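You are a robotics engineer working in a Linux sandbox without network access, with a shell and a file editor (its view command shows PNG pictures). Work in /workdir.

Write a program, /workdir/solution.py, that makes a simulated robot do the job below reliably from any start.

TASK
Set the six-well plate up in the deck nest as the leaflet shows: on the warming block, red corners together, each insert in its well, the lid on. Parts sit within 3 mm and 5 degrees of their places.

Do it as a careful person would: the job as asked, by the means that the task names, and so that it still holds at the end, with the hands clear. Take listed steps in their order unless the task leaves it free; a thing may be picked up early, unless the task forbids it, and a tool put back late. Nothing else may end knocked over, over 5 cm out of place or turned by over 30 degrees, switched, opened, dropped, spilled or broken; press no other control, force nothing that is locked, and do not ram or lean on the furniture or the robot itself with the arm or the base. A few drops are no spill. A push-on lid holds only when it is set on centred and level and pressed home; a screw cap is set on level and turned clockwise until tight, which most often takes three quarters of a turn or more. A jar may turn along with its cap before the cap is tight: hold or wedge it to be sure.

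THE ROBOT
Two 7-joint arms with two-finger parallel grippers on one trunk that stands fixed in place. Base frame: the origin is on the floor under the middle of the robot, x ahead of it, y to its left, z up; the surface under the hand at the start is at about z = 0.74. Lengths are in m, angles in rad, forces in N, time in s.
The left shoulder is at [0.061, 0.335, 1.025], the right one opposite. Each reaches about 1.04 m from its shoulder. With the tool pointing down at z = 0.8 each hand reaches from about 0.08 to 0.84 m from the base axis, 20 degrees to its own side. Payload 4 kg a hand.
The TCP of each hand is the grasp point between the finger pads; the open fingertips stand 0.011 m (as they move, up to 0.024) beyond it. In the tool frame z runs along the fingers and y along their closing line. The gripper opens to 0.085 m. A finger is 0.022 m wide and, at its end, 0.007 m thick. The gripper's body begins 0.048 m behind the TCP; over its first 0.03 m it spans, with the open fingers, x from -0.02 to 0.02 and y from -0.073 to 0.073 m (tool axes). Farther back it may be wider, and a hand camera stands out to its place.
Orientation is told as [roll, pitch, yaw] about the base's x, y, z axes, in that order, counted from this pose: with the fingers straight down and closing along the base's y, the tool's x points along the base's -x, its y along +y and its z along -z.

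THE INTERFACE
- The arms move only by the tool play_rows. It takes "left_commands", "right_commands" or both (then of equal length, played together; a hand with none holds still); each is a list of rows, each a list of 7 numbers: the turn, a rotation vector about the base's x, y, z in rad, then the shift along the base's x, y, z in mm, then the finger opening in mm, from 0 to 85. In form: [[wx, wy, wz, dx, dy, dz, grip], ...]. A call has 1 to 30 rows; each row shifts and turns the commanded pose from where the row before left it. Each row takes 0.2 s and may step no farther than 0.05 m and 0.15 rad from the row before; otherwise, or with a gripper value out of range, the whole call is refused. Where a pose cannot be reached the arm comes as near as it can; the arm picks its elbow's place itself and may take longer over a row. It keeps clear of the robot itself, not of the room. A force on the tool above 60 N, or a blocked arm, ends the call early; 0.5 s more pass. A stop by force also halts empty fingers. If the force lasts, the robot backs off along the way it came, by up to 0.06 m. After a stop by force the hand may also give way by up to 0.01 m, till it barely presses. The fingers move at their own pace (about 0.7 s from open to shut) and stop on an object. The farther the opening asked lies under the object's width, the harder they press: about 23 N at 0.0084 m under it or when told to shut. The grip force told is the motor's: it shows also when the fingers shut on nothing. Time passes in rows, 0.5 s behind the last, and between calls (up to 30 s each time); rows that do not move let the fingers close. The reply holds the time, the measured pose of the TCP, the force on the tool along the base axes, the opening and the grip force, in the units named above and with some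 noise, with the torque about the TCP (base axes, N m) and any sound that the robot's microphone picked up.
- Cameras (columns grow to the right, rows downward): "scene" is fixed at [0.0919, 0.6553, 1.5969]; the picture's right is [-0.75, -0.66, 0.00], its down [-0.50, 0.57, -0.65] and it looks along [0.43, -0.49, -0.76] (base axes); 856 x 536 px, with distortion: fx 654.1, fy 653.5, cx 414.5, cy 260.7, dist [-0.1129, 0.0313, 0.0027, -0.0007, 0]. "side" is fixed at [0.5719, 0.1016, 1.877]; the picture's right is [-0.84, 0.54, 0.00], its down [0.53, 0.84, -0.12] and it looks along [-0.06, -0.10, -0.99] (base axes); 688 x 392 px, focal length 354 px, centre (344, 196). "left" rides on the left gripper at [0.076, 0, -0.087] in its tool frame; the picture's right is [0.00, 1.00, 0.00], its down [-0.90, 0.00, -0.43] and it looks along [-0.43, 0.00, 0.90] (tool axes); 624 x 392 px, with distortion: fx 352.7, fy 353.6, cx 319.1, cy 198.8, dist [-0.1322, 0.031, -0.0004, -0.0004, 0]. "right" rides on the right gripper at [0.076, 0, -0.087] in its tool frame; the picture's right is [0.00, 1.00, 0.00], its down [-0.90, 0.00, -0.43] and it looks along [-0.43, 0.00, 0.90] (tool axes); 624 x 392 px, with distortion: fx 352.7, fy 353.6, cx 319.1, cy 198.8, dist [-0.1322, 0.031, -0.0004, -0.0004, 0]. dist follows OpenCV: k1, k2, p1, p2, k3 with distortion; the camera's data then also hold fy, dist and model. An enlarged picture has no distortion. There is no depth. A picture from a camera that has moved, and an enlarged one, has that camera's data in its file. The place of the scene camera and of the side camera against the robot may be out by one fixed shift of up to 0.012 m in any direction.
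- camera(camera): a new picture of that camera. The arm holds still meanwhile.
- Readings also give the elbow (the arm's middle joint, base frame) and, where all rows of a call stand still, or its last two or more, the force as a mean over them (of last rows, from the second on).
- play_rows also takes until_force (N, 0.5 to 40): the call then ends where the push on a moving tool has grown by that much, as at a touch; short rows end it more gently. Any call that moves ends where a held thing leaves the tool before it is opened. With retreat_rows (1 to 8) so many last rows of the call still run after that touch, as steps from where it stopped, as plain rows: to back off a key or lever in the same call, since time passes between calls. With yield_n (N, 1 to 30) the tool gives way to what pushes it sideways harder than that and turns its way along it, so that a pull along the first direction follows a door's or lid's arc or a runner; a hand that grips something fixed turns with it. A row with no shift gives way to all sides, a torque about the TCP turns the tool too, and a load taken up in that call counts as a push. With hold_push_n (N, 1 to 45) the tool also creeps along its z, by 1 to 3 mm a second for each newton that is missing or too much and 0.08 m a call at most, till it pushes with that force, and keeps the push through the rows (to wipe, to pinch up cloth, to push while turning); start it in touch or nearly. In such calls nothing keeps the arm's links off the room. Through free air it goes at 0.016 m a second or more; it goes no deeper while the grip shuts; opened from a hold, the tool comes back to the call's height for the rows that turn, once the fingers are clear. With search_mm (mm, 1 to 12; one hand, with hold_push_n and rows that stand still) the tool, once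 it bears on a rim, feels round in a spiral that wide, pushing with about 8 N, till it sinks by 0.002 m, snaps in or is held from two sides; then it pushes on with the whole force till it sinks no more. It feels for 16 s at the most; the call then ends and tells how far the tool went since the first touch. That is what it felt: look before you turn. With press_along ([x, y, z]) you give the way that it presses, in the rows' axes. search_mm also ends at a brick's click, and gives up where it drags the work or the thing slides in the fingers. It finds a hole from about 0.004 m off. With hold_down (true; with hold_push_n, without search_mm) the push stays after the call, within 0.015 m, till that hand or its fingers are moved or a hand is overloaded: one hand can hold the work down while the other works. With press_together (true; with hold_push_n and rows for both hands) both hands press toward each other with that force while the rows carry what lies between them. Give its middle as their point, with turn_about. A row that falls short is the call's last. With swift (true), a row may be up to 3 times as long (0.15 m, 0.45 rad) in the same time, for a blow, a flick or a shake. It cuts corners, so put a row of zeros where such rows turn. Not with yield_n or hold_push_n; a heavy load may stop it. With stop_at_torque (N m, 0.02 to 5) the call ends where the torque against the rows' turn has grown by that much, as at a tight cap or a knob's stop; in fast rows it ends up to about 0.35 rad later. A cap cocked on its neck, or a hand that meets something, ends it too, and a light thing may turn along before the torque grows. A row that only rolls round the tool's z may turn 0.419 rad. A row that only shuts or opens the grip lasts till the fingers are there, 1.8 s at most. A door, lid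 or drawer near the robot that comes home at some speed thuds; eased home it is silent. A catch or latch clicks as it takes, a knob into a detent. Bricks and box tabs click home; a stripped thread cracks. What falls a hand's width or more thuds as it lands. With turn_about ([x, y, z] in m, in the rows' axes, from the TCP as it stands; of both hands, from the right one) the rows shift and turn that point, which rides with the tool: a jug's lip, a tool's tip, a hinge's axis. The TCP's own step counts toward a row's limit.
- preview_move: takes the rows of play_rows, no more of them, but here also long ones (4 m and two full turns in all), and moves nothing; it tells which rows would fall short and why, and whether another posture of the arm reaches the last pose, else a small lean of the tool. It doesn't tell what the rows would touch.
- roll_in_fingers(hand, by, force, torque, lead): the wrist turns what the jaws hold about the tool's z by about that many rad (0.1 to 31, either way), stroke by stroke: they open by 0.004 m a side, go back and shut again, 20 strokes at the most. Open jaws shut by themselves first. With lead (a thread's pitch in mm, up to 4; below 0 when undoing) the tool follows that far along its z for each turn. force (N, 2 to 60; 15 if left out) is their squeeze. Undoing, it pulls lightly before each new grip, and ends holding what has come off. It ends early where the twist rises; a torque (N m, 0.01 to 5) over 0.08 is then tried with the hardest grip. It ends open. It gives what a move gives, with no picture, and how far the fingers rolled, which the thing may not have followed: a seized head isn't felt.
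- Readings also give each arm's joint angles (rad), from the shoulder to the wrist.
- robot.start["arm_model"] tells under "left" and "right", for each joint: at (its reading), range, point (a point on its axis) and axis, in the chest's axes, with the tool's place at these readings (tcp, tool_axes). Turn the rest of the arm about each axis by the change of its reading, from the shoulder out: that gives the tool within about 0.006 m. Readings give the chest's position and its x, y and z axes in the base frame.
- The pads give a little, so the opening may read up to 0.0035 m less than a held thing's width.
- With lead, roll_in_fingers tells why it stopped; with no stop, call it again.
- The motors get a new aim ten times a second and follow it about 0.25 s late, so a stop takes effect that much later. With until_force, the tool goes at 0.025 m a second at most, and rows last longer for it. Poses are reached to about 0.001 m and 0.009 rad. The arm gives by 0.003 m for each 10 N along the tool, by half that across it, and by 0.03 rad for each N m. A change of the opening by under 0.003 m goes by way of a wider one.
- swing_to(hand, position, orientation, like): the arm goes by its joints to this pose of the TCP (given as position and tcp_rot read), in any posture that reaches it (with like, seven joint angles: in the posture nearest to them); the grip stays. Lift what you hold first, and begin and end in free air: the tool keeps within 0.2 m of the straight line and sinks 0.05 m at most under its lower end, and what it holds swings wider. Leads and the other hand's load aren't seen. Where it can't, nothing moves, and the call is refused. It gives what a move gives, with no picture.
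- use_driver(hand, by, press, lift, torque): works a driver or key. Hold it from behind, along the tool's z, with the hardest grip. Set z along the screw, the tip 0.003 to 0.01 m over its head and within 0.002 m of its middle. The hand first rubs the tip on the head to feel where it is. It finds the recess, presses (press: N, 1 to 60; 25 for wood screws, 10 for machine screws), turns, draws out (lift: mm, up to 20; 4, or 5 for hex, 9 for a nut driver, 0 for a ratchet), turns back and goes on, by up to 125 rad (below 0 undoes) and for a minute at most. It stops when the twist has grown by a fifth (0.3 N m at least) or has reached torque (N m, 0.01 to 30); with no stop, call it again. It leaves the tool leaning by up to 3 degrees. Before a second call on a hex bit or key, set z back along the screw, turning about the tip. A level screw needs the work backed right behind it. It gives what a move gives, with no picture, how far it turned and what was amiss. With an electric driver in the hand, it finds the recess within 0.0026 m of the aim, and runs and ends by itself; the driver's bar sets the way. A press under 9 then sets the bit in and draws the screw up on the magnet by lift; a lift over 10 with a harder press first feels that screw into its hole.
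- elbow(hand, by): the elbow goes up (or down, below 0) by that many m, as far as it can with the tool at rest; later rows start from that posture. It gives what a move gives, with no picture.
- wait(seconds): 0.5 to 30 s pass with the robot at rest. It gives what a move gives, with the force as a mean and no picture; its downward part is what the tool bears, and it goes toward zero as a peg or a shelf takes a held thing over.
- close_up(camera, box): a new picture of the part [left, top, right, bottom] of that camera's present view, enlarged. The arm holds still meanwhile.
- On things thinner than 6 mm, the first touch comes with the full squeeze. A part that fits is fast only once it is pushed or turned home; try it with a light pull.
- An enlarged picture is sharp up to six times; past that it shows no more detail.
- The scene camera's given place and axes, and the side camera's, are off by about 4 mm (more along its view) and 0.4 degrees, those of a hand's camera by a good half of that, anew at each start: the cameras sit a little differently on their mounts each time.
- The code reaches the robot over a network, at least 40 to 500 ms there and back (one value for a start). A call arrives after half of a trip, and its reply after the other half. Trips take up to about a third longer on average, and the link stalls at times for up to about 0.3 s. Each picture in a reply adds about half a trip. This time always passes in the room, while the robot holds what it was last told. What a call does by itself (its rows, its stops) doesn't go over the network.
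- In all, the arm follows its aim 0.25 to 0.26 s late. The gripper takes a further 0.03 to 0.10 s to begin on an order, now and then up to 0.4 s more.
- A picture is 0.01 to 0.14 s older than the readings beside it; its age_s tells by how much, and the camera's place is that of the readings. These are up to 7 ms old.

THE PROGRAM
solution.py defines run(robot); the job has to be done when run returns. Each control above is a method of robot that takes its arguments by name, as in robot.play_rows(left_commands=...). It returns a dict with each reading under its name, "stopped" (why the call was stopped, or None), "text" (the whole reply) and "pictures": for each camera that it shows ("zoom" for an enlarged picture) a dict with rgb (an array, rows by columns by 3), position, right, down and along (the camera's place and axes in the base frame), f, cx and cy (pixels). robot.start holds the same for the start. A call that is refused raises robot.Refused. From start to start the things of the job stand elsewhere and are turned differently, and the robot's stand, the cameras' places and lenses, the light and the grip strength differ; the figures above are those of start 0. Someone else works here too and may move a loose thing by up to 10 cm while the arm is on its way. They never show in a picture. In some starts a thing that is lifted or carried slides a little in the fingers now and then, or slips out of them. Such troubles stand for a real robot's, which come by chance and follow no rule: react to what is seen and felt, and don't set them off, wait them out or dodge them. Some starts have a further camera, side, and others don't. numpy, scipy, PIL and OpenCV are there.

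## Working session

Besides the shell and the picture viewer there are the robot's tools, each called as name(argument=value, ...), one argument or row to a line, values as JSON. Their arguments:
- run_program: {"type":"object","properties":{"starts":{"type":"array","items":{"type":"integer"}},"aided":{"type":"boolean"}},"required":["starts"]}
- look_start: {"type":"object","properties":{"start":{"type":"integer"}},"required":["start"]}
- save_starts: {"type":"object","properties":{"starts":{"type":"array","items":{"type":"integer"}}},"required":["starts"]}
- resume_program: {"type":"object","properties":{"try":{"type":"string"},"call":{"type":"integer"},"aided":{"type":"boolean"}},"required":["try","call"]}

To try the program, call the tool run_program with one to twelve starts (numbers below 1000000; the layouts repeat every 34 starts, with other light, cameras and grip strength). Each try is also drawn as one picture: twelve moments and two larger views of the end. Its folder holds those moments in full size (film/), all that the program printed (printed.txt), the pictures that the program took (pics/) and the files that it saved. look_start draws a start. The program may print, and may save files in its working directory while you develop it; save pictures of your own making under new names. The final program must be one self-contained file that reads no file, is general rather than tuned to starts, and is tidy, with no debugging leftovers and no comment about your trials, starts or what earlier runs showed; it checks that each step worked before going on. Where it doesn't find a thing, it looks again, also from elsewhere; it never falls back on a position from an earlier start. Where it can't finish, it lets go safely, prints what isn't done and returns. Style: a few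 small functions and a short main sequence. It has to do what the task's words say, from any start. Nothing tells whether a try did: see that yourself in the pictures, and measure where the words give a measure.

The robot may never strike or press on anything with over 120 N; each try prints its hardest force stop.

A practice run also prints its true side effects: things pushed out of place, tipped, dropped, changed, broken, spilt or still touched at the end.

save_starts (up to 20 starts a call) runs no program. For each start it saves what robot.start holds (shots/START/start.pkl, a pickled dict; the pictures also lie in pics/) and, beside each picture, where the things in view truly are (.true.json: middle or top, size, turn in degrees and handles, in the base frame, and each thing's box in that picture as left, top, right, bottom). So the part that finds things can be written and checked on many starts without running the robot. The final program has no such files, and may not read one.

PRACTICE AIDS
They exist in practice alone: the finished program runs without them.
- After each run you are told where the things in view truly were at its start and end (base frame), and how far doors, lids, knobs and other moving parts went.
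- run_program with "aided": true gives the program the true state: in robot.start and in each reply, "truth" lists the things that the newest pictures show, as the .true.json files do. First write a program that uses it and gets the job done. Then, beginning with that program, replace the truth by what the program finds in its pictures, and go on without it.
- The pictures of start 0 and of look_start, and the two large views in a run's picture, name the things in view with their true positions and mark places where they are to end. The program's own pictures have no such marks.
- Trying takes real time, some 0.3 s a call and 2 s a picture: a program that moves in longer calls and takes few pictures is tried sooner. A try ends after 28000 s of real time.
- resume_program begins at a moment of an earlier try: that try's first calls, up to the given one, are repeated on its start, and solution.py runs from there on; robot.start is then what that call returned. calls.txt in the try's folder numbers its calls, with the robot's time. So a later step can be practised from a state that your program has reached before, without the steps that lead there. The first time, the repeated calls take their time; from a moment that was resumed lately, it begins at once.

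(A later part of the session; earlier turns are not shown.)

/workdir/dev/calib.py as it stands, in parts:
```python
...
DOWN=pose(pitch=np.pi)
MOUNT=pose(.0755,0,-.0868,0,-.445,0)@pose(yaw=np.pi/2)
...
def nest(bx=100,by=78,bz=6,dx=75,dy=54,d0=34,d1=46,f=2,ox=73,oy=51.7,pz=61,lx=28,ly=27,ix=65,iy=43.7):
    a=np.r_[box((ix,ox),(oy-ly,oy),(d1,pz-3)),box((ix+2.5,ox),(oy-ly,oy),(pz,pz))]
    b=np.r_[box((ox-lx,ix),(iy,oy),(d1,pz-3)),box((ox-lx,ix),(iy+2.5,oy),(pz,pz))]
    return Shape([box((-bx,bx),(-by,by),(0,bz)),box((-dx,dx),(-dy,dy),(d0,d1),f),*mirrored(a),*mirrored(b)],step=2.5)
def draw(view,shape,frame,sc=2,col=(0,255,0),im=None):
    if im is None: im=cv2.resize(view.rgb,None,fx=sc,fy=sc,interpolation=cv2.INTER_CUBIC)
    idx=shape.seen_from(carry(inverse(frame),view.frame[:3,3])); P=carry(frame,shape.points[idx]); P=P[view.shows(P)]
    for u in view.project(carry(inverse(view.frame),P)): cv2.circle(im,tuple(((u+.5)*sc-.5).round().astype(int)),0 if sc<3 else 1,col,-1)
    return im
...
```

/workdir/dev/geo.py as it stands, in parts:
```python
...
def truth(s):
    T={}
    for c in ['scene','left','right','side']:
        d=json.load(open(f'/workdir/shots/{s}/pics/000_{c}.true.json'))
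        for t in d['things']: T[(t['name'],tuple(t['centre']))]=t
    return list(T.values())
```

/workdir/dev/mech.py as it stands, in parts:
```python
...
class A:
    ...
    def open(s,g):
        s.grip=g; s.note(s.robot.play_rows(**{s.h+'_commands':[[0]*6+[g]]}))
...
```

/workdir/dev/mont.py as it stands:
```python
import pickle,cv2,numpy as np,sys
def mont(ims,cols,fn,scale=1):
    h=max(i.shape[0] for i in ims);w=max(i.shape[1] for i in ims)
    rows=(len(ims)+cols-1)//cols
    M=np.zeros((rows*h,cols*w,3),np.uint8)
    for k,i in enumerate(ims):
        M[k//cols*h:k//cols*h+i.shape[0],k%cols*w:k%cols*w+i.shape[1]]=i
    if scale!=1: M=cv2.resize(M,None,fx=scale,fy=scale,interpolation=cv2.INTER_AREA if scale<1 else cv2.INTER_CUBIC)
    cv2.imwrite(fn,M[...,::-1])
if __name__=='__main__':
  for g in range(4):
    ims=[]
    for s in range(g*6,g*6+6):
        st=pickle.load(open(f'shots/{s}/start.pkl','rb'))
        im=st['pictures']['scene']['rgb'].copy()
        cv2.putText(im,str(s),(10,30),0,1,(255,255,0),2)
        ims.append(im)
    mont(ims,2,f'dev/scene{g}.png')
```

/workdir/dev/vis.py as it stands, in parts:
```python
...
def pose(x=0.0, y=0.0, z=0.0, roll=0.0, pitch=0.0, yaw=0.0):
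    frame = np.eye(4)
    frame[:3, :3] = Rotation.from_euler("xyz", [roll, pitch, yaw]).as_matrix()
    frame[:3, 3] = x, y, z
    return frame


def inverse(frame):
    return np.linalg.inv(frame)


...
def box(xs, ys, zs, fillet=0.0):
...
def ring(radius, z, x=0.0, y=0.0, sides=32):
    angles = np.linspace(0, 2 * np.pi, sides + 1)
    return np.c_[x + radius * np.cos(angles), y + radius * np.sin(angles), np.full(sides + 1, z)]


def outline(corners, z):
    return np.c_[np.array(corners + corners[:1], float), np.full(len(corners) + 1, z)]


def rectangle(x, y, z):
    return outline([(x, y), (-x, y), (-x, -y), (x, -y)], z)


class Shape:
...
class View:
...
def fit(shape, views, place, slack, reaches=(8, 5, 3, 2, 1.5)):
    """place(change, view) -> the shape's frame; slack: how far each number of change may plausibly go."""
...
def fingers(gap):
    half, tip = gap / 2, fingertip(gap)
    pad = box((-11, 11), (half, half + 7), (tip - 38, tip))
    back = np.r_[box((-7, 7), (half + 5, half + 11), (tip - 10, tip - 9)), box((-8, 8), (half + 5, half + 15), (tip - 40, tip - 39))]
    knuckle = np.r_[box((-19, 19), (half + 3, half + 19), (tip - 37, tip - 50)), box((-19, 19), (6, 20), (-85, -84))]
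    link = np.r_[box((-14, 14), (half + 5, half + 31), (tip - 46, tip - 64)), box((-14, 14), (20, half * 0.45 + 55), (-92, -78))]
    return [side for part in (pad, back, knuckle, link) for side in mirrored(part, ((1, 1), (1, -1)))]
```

View /workdir/dev/a.png

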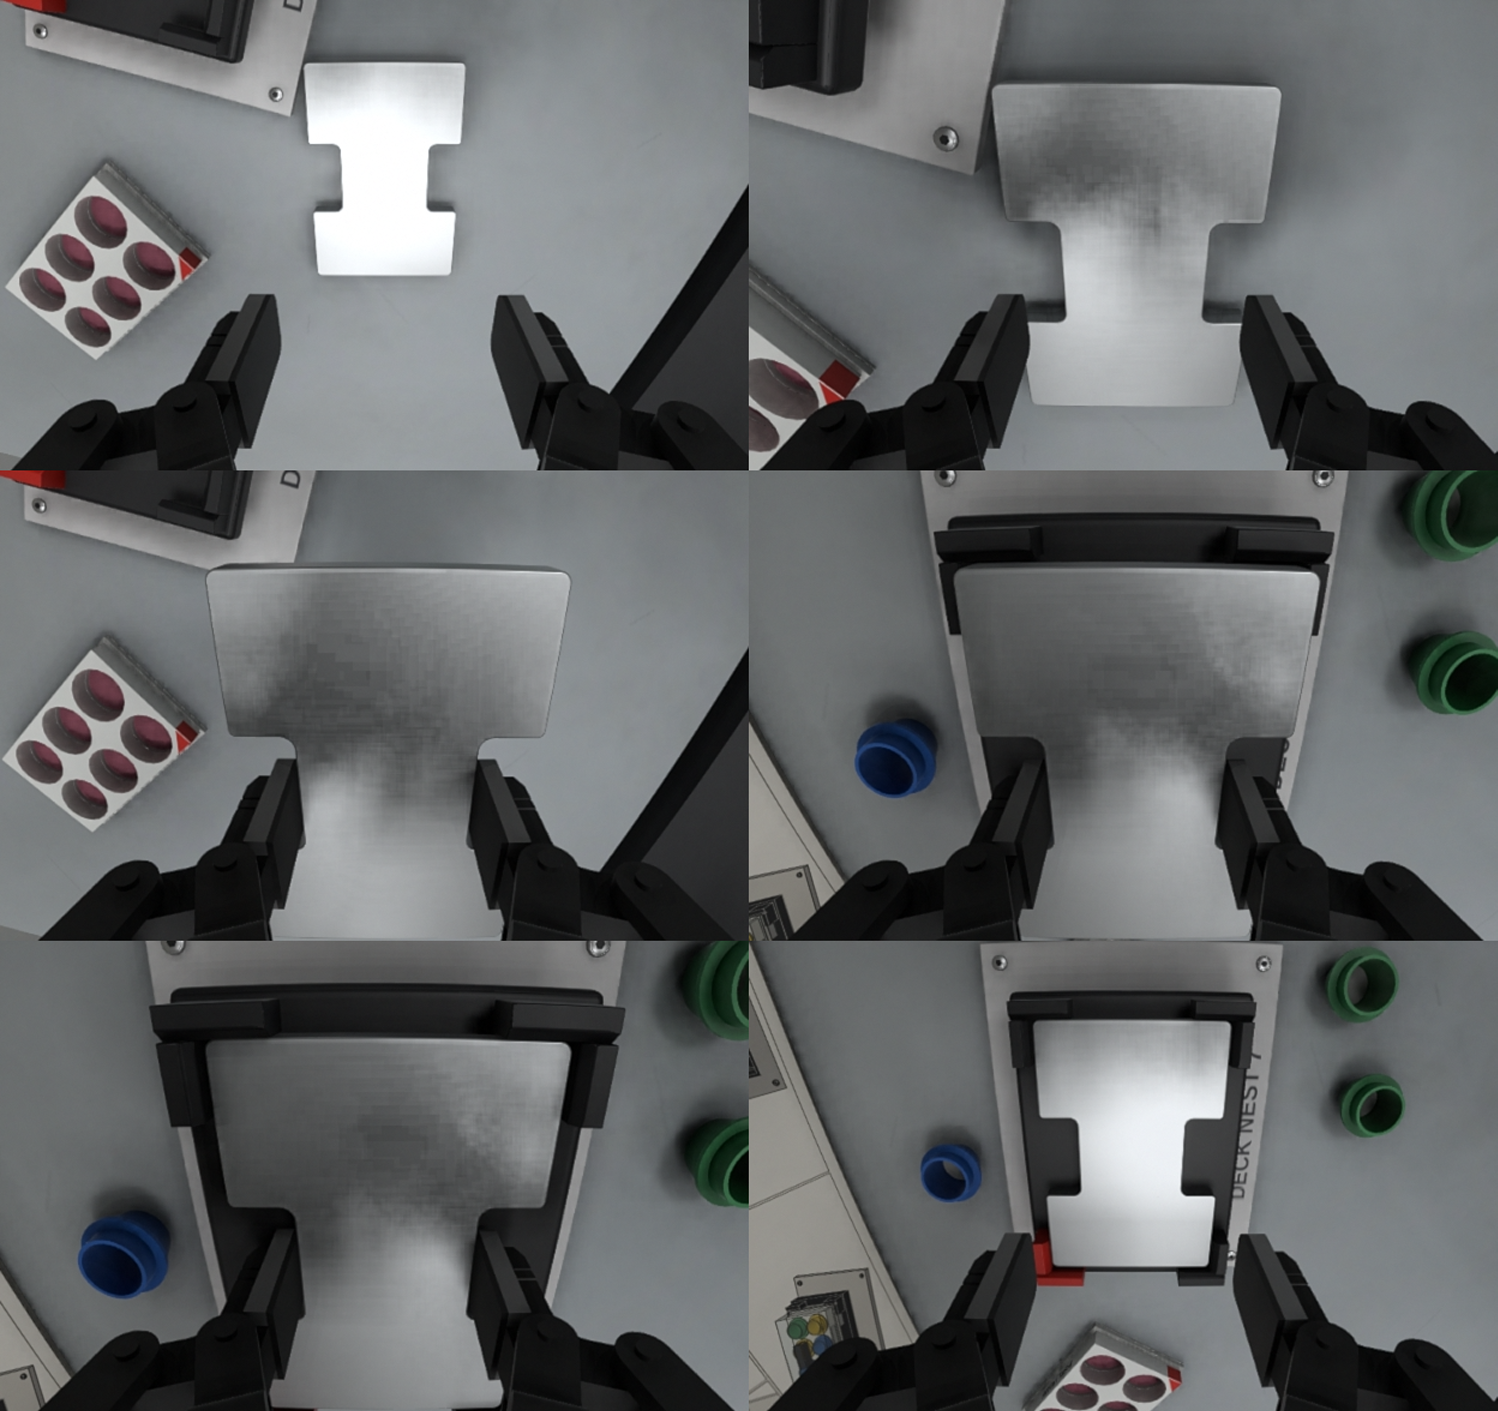

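View /workdir/dev/b.png

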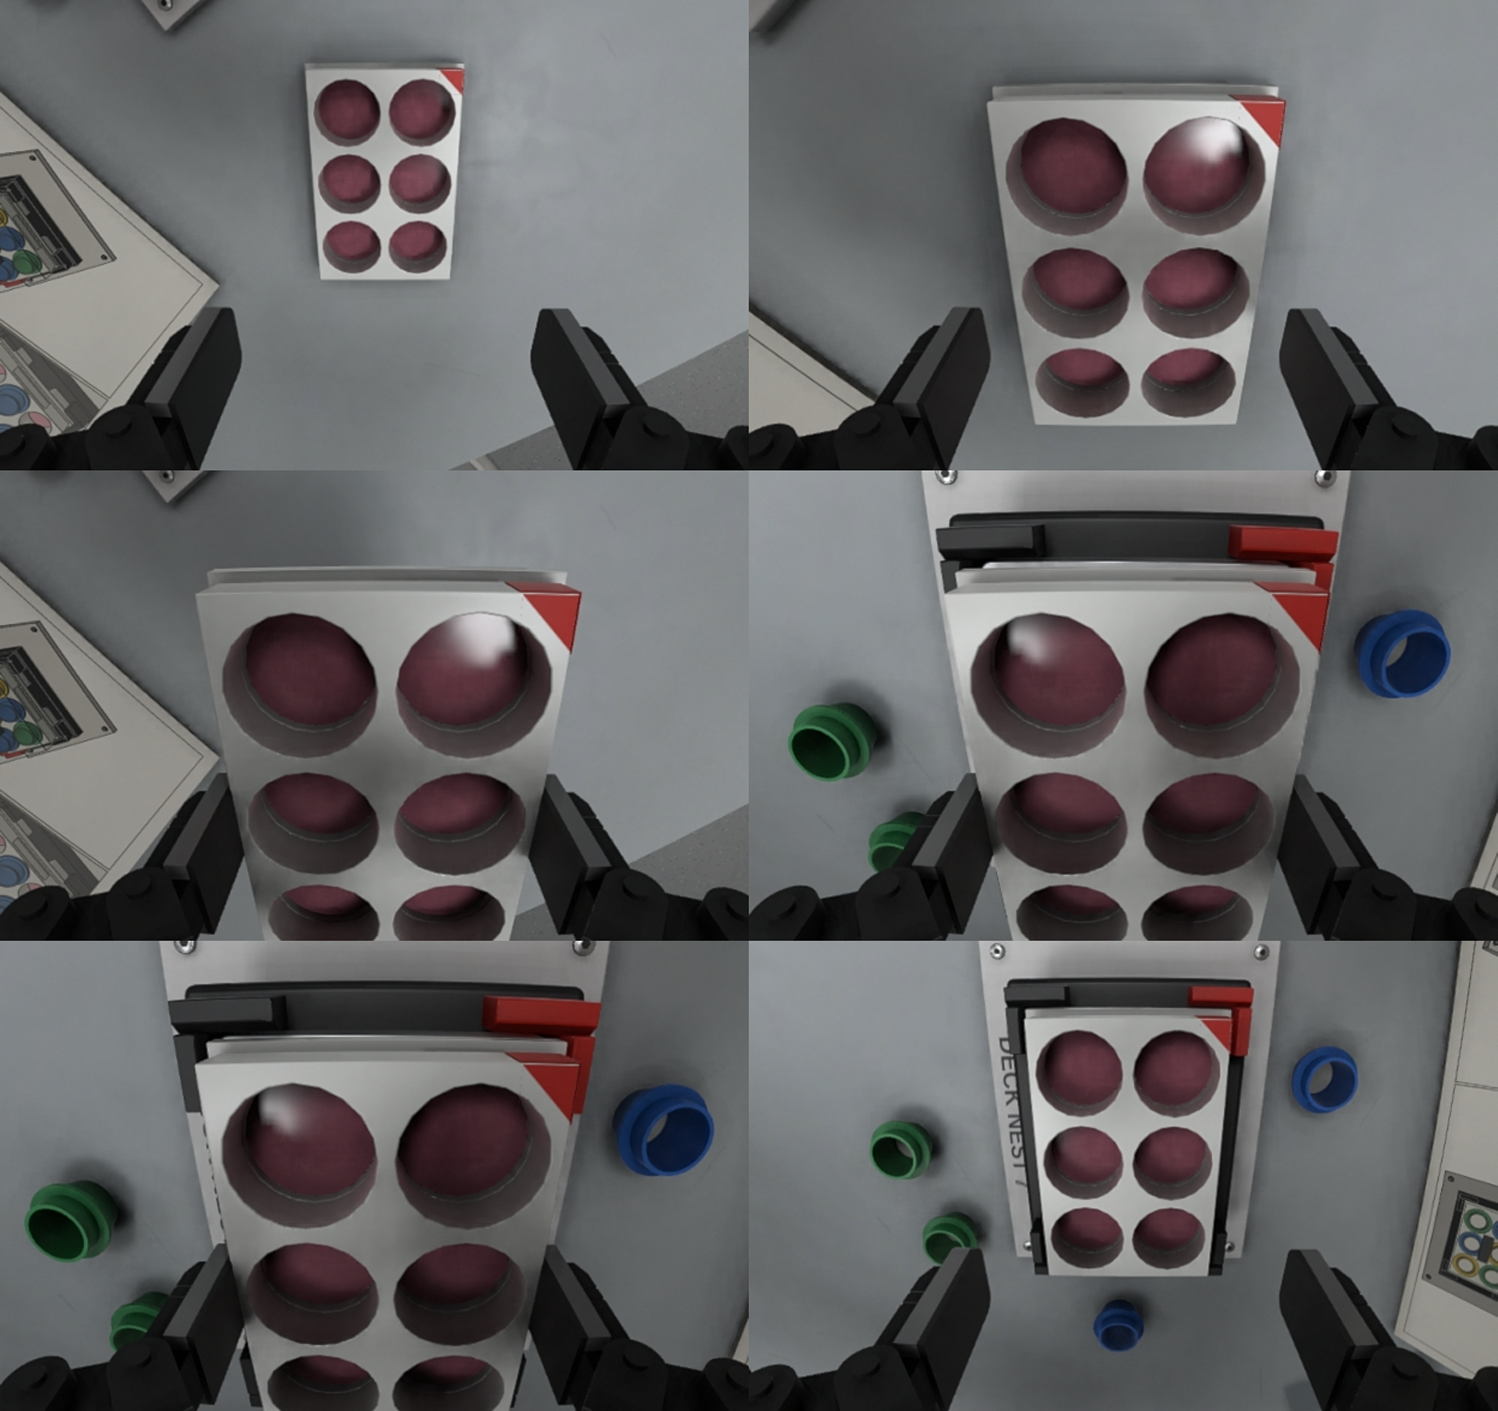

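View /workdir/dev/c.png

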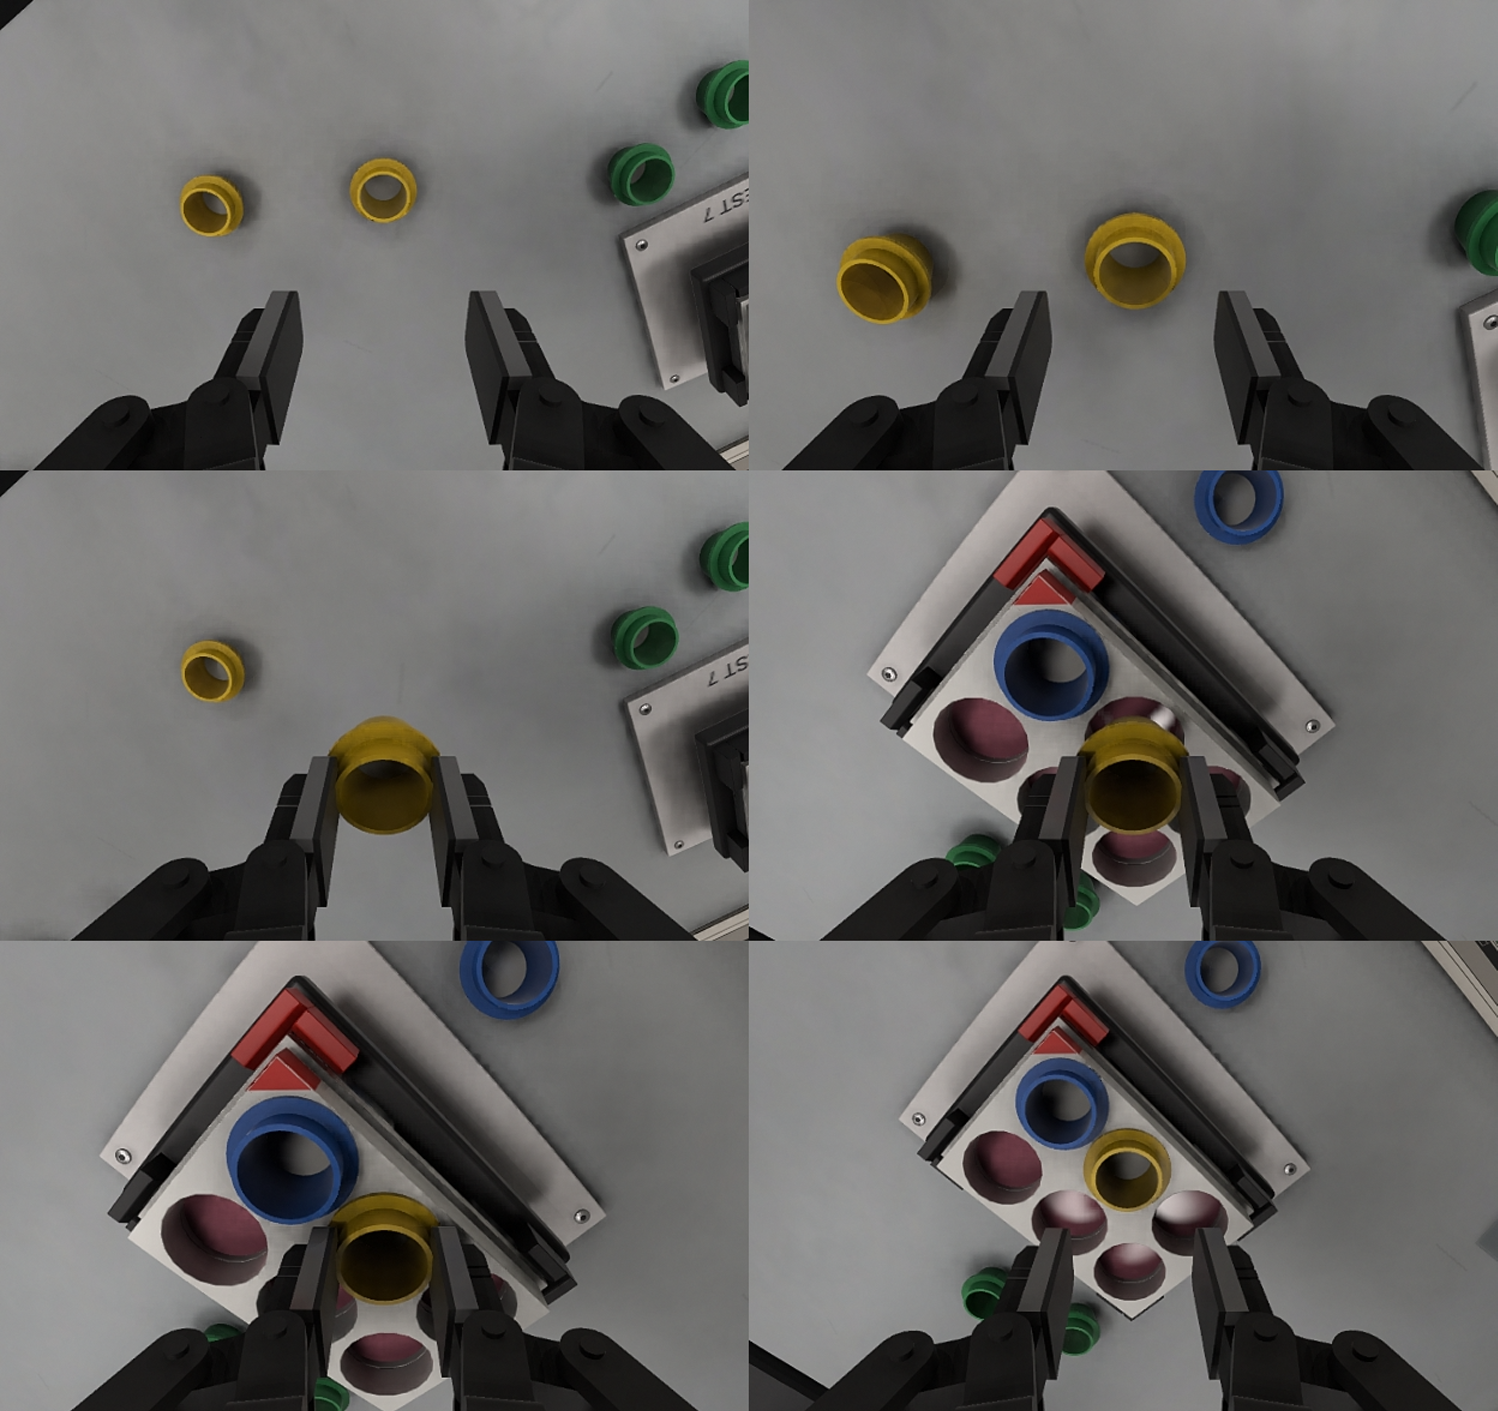

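View /workdir/dev/d.png

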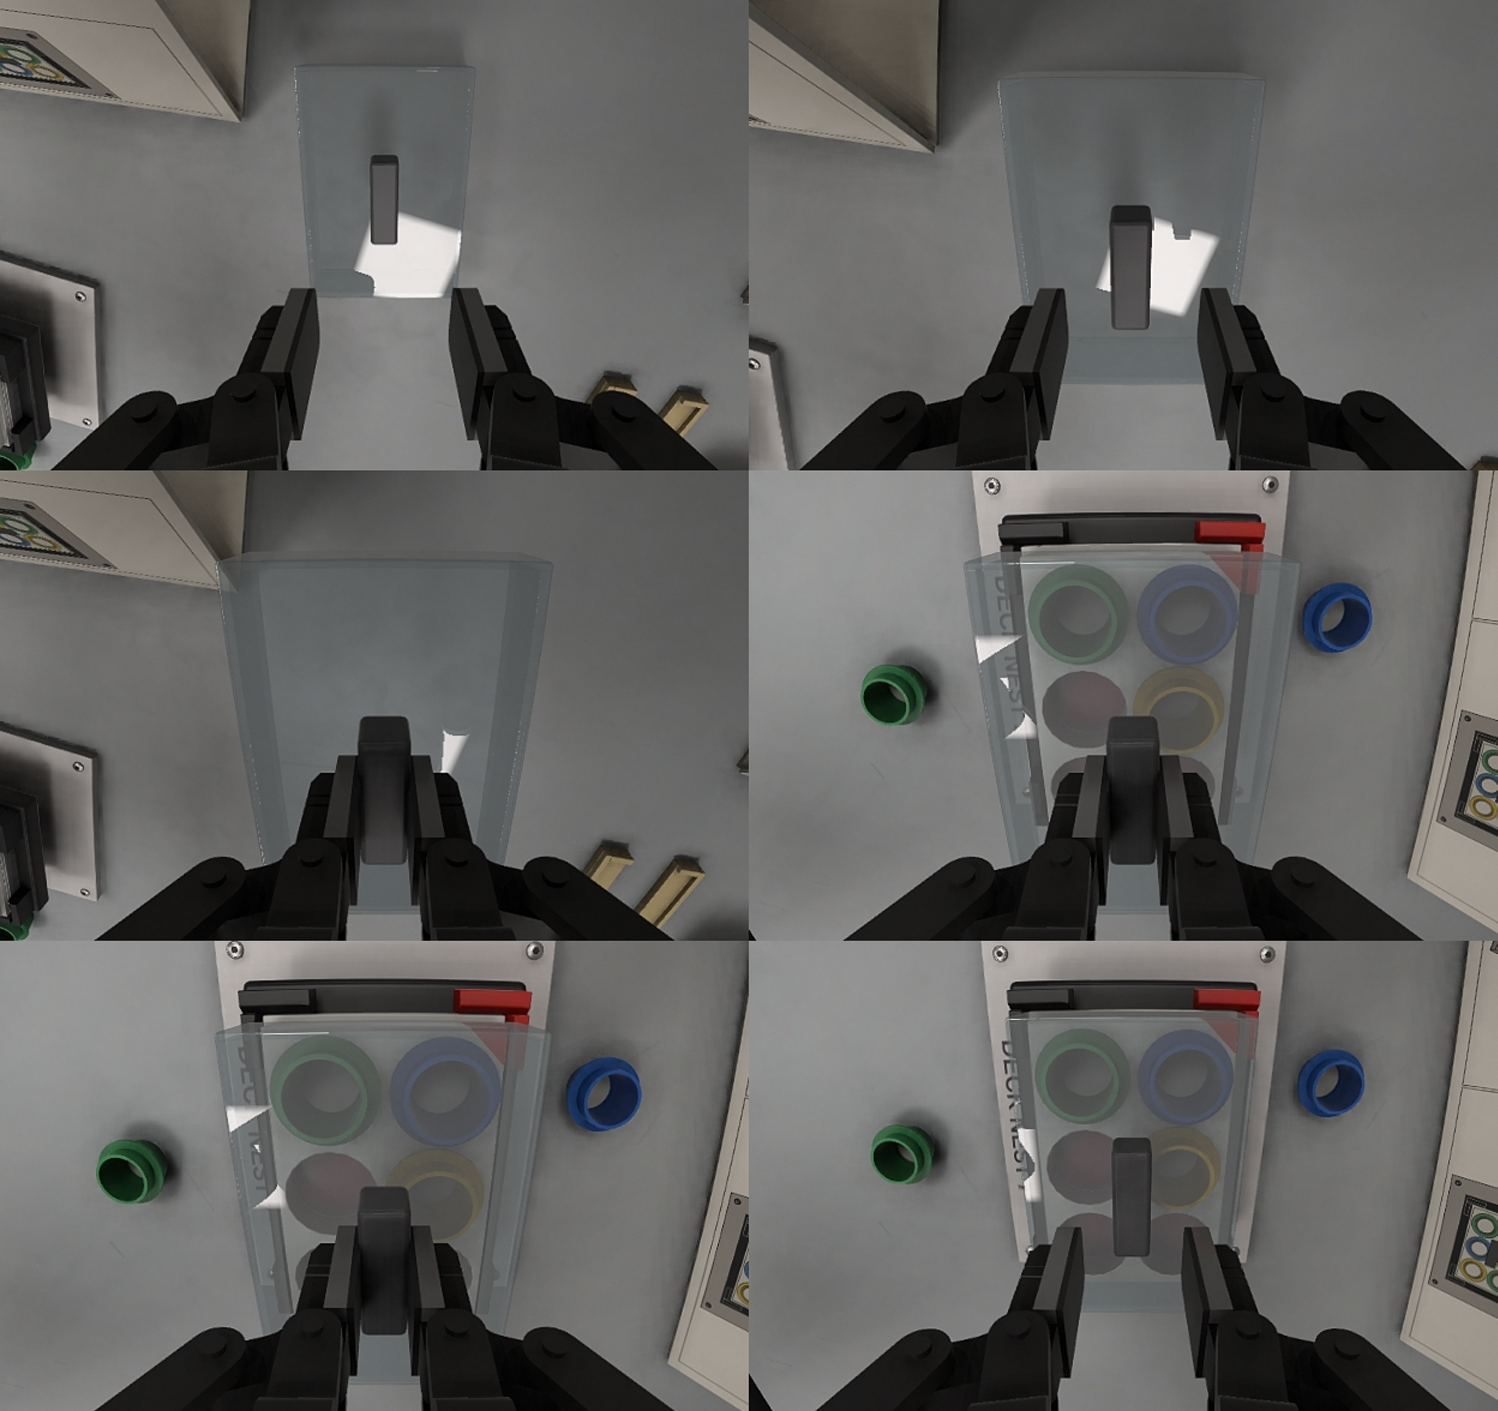

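```bash
cd /workdir; cat > dev/t1.py <<'E'
import sys; sys.path.insert(0,'/workdir/dev')
import pickle,cv2,numpy as np,json
from mont import mont
from geo import truth
ims=[]
for s in (1,17):
    N,log=pickle.load(open(f'runs/007_start{s}/log.pkl','rb'))
    ims+=[l[2]['rgb'] for l in log if l[0]!='cal']
mont(ims,3,'dev/a.png',1)
for s in range(24):
    T=truth(s); n=[t for t in T if 'nest' in t['name']][0]
    print(s,n['centre'][:2],[(t['name'][:14],t['centre'][:2],t['yaw']) for t in T if not any(k in t['name'] for k in ('nest','insert','block','six','lid'))])
print(json.dumps(truth(1))[:2500])
E
python dev/t1.py
```

```text
Traceback (most recent call last):
  File "/workdir/dev/t1.py", line 11, in <module>
    T=truth(s); n=[t for t in T if 'nest' in t['name']][0]
                  ~~~~~~~~~~~~~~~~~~~~~~~~~~~~~~~~~~~~~^^^
IndexError: list index out of range
```

View /workdir/dev/a.png

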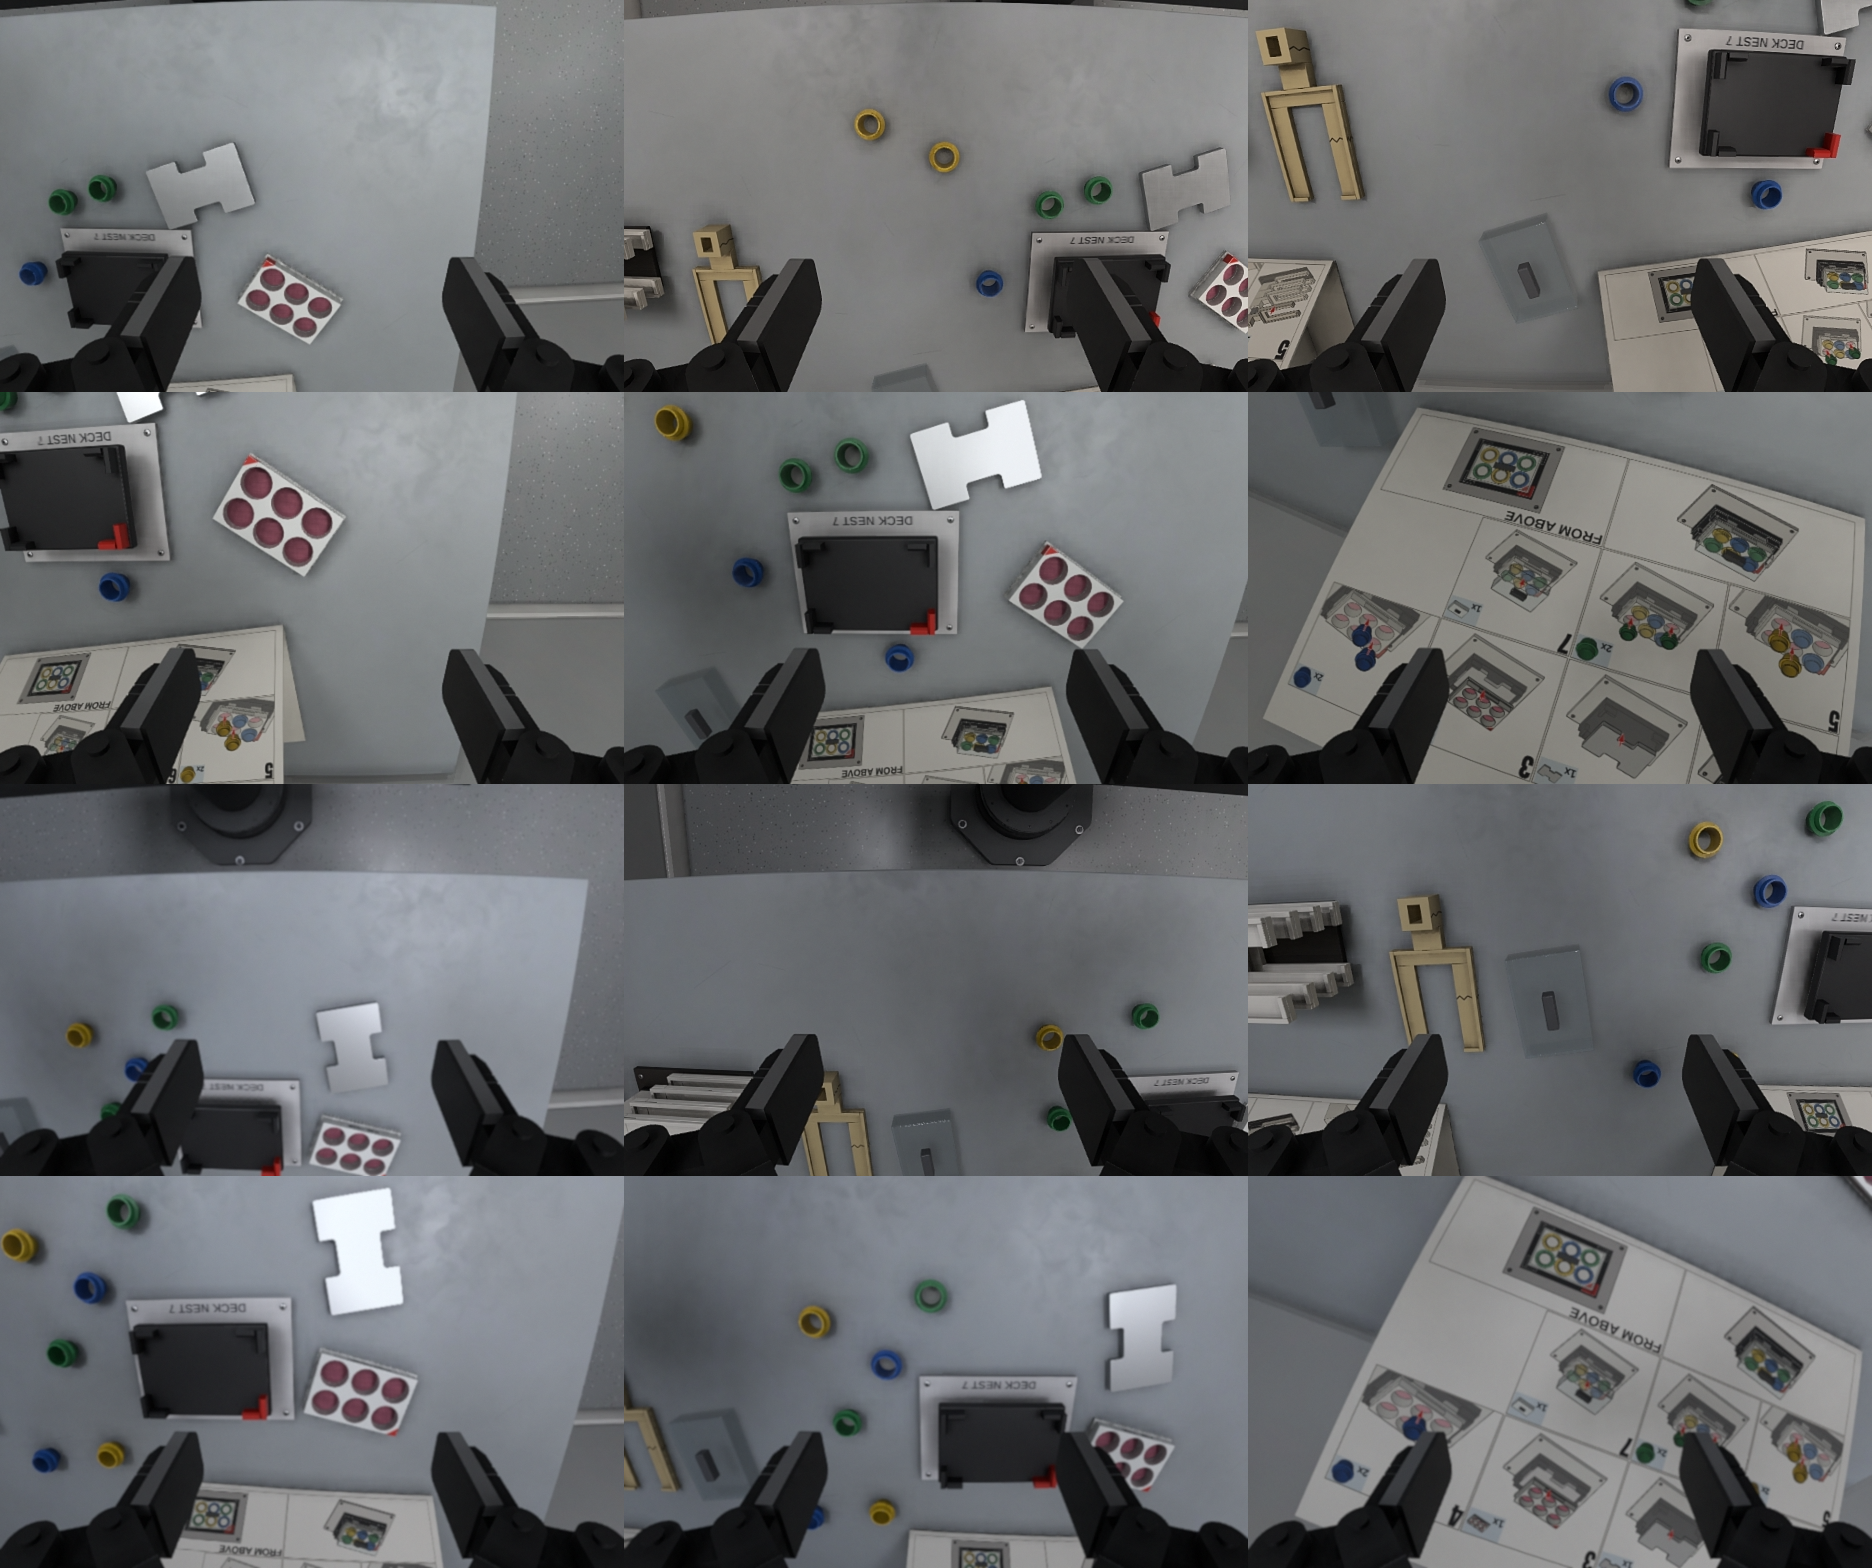

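```bash
cd /workdir; cat > dev/t1.py <<'E'
import sys; sys.path.insert(0,'/workdir/dev')
import pickle,cv2,numpy as np,json
from geo import truth
for s in range(24):
    T=truth(s)
    print(s,[(t['name'][:14],t['centre'][:2],t['yaw']) for t in T if not any(k in t['name'] for k in ('insert','block','six','lid'))])
d=json.load(open('shots/1/pics/000_side.true.json')); print(d.keys()); print(json.dumps(d)[:3000])
E
python dev/t1.py
```

```text
0 [('cracked shelf', [0.574, -0.417], -178.0), ('shelf', [0.525, -0.621], -90.0), ('new shelf', [0.525, -0.621], -90.0)]
1 [('leaflet', [0.846, 0.01], -82.0), ('cracked shelf', [0.574, -0.567], -178.0)]
2 []
3 [('leaflet', [0.859, 0.052], -91.0)]
4 [('cracked shelf', [0.674, -0.467], -178.0)]
5 [('cracked shelf', [0.674, -0.517], -178.0)]
6 [('cracked shelf', [0.574, -0.467], -178.0), ('leaflet', [0.873, 0.075], -90.0)]
7 [('cracked shelf', [0.624, -0.417], -178.0)]
8 [('cracked shelf', [0.624, -0.467], -178.0), ('leaflet', [0.877, 0.162], -91.0)]
9 [('cracked shelf', [0.574, -0.517], -178.0)]
10 [('cracked shelf', [0.574, -0.467], -178.0)]
11 [('cracked shelf', [0.624, -0.517], -178.0)]
12 [('cracked shelf', [0.624, -0.617], -178.0)]
13 [('cracked shelf', [0.574, -0.567], -178.0), ('leaflet', [0.864, -0.03], -90.0)]
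14 [('leaflet', [0.918, -0.011], -88.0)]
15 []
16 [('cracked shelf', [0.574, -0.567], -178.0)]
17 [('cracked shelf', [0.674, -0.417], -178.0)]
18 []
19 []
20 []
21 []
22 [('cracked shelf', [0.624, -0.467], -178.0), ('leaflet', [0.914, 0.07], -90.0)]
23 [('cracked shelf', [0.624, -0.567], -178.0)]
dict_keys(['time_s', 'things'])
{"time_s": 0.0, "things": [{"name": "warming block", "centre": [0.422, 0.089, 0.745], "size": [0.128, 0.086, 0.01], "yaw": -73.0, "tilt": 0, "foot_top_z": [0.74, 0.75], "box": [250, 207, 316, 260]}, {"name": "six-well plate", "centre": [0.587, 0.204, 0.75], "size": [0.128, 0.086, 0.02], "yaw": 56.0, "tilt": 0, "foot_top_z": [0.74, 0.76], "box": [202, 144, 270, 192]}, {"name": "blue well insert", "centre": [0.669, -0.004, 0.753], "size": [0.038, 0.036, 0.026], "yaw": 17.0, "tilt": 0, "foot_top_z": [0.74, 0.766], "box": [321, 121, 337, 137]}, {"name": "yellow well insert", "centre": [0.378, -0.249, 0.753], "size": [0.038, 0.036, 0.026], "yaw": 53.0, "tilt": 0, "foot_top_z": [0.74, 0.766], "box": [432, 247, 450, 265]}, {"name": "green well insert", "centre": [0.421, -0.047, 0.753], "size": [0.038, 0.036, 0.026], "yaw": 169.0, "tilt": 0, "foot_top_z": [0.74, 0.766], "box": [337, 225, 354, 243]}, {"name": "green well insert", "centre": [0.441, -0.112, 0.753], "size": [0.038, 0.036, 0.026], "yaw": -123.0, "tilt": 0, "foot_top_z": [0.74, 0.766], "box": [367, 217, 384, 234]}, {"name": "blue well insert", "centre": [0.553, -0.187, 0.753], "size": [0.038, 0.036, 0.026], "yaw": 42.0, "tilt": 0, "foot_top_z": [0.74, 0.766], "box": [401, 169, 418, 186]}, {"name": "yellow well insert", "centre": [0.338, -0.341, 0.753], "size": [0.038, 0.036, 0.026], "yaw": -63.0, "tilt": 0, "foot_top_z": [0.74, 0.766], "box": [477, 267, 495, 285]}, {"name": "deep lid", "centre":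 [0.772, -0.299, 0.764], "size": [0.129, 0.087, 0.047], "yaw": -162.0, "tilt": 0, "foot_top_z": [0.74, 0.787], "box": [428, 61, 476, 122]}, {"name": "leaflet", "centre": [0.846, 0.01, 0.873], "size": [0.42, 0.193, 0.265], "yaw": -82.0, "tilt": 0, "foot_top_z": [0.74, 1.005], "box": [217, 0, 421, 107]}, {"name": "cracked shelf", "centre": [0.574, -0.567, 0.757], "size": [0.204, 0.102, 0.035], "yaw": -178.0, "tilt": 0, "foot_top_z": [0.74, 0.775], "box": [548, 131, 605, 218]}]}
```

```bash
cd /workdir; cat > dev/shapes.py <<'E'
import sys; sys.path.insert(0,'/workdir/dev')
from vis import *
from calib import nest,draw,DOWN,MOUNT
import pickle
from mont import mont
def block(x=64,y=42.75,n=20,w=25,h=10):
    q=[(n,w),(n,y),(x,y)]
    o=q+[(a,-b) for a,b in q[::-1]]
    o+= [(-a,-b) for a,b in o]
    return Shape([],[outline(o,h),outline(o,0)],[box((-x,x),(-w,w),(0,h)),box((n,x),(-y,y),(0,h)),box((-x,-n),(-y,y),(0,h))])
WELLS=[(i*39.12,j*19.56) for j in (1,-1) for i in (-1,0,1)]
def plate(x=64,y=42.75,s=5.5,bx=61.5,by=40.25,h=20,r=17.7):
    return Shape([box((-x,x),(-y,y),(0,s)),box((-bx,bx),(-by,by),(s,h))],[ring(r,h,*w) for w in WELLS],step=2.5)
def insert(r0=12.25,r1=16,f0=15,f1=17,rf=18.75,rc=14.5,ri=12.85,h=26):
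    return Shape([np.r_[ring(r0,0),ring(r1,f0)],np.r_[ring(rf,f0),ring(rf,f1)],np.r_[ring(rc,f1),ring(rc,h)]],[ring(ri,h)],step=1.5)
def lid(x=64.5,y=43.5,h=32,hx=21,hy=7,t=47,f=2):
    return Shape([box((-hx,hx),(-hy,hy),(h-f,t),f)],[rectangle(x,y,h),rectangle(x,y,0)])
def mk(h,p,r,mount):
    T=pose(*r[h+'_position'],*r[h+'_tcp_rot'])@DOWN
    v=View(p,T@mount,[(Shape([],undrawn=fingers(r[h+'_finger_gap']*1000)),T,.002)]); v.hand=h; v.tool=T; return v
def mounts(s,N,sh=None):
    _,log=pickle.load(open(f'/workdir/runs/007_start{s}/log.pkl','rb'))
    views=[mk(h,p,r,MOUNT) for t,h,p,r in log if t=='cal']
    N0=pose(*N,.74,0,0,-np.pi/2)
    def place(c,v):
        k=0 if v.hand=='left' else 6
        return v.frame@inverse(pose(*c[k:k+6]))@inverse(v.frame)@N0
    c,sc,*_=fit(sh or nest(),views,place,([.003]*3+[.007]*3)*2,(12,8,5,3,2,1.5,1.5))
    return {'left':MOUNT@pose(*c[:6]),'right':MOUNT@pose(*c[6:])},sc,c
NESTS={0:(.56,.12),1:(.56,-.03),2:(.66,-.03),3:(.56,.07),5:(.66,.02),19:(.66,.02),17:(.66,.12),21:(.61,.07)}
E
cat > dev/t1.py <<'E'
from shapes import *
M,sc,c=mounts(1,NESTS[1]); print(sc,c*1000)
log=pickle.load(open('/workdir/runs/008_start1/log.pkl','rb'))
D={t:mk(h,p,r,M[h]) for t,h,p,r,_ in log}
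ims=[]
for name,sh,F in (('block',block(),pose(.422,.089,.74,0,0,np.radians(-73))),('plate',plate(),pose(.587,.204,.74,0,0,np.radians(56))),('yellow',insert(),pose(.378,-.249,.74)),('lid',lid(),pose(.772,-.299,.74,0,0,np.radians(-162)))):
    vs=[D[name+' high'],D[name+' hover']]
    c,sc,*_=fit(sh,vs,lambda c,v:F@pose(*c),[.005]*3+[.03]*3); print(name,sc,c*1000)
    G=inverse(D[name+' shut'].tool)@F@pose(*c); v=D[name+' lifted']
    c,sc,_,_,cov=fit(sh,[v],lambda c,v:v.tool@G@pose(*c),[.005]*3+[.05]*3); print(' held',sc,c*1000,np.sqrt(np.diag(cov))*([5]*3+[50]*3))
    im=draw(v,sh,v.tool@G@pose(*c),3)
    im=draw(View({'rgb':v.rgb,'f':v.focal[0],'fy':v.focal[1],'cx':v.centre[0],'cy':v.centre[1],'dist':v.dist},v.frame),Shape(fingers([l[3] for l in log if l[0]==name+' lifted'][0][v.hand+'_finger_gap']*1000)),v.tool,3,(255,0,0),im)
    ims.append(im[180:,380:1500])
mont(ims,2,'/workdir/dev/a.png',.85)
E
cd dev; python t1.py
```

```text
0.5503472827846194 [-2.35 -1.19  2.40 -0.39  4.90 -1.18  0.94 -1.39  4.37  1.93 -4.53 -1.05]
block 0.6561000496737055 [-0.53 -0.24 -3.07 -4.65 15.95 -3.19]
 held 0.5468118656271777 [  0.31   0.72   1.06  -8.86 -22.52   3.81] [ 0.05  0.07  0.13  5.23  2.94  1.65]
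plate 0.7391038540704168 [ 0.60 -0.34 -1.56  4.56 -2.11  6.24]
 held 0.6338634451063011 [ 0.25 -0.19  0.29  1.45 -2.95 -0.39] [ 0.04  0.03  0.05  2.27  1.45  0.68]
yellow 0.7892888069508694 [-0.09  0.95 -0.17  5.30  6.49 -1.75]
 held 0.6056761628208844 [-1.15  0.12  0.86  9.26 23.96  5.09] [  0.28   0.19   0.27   7.02   7.00  33.48]
lid 0.449392952537316 [ 0.33  0.24 -1.49 -2.03  2.65 -6.59]
 held 0.49039224789315705 [-0.13  0.65 -0.12 -1.71 -8.00  2.54] [ 0.06  0.07  0.09  2.62  1.73  1.18]
```

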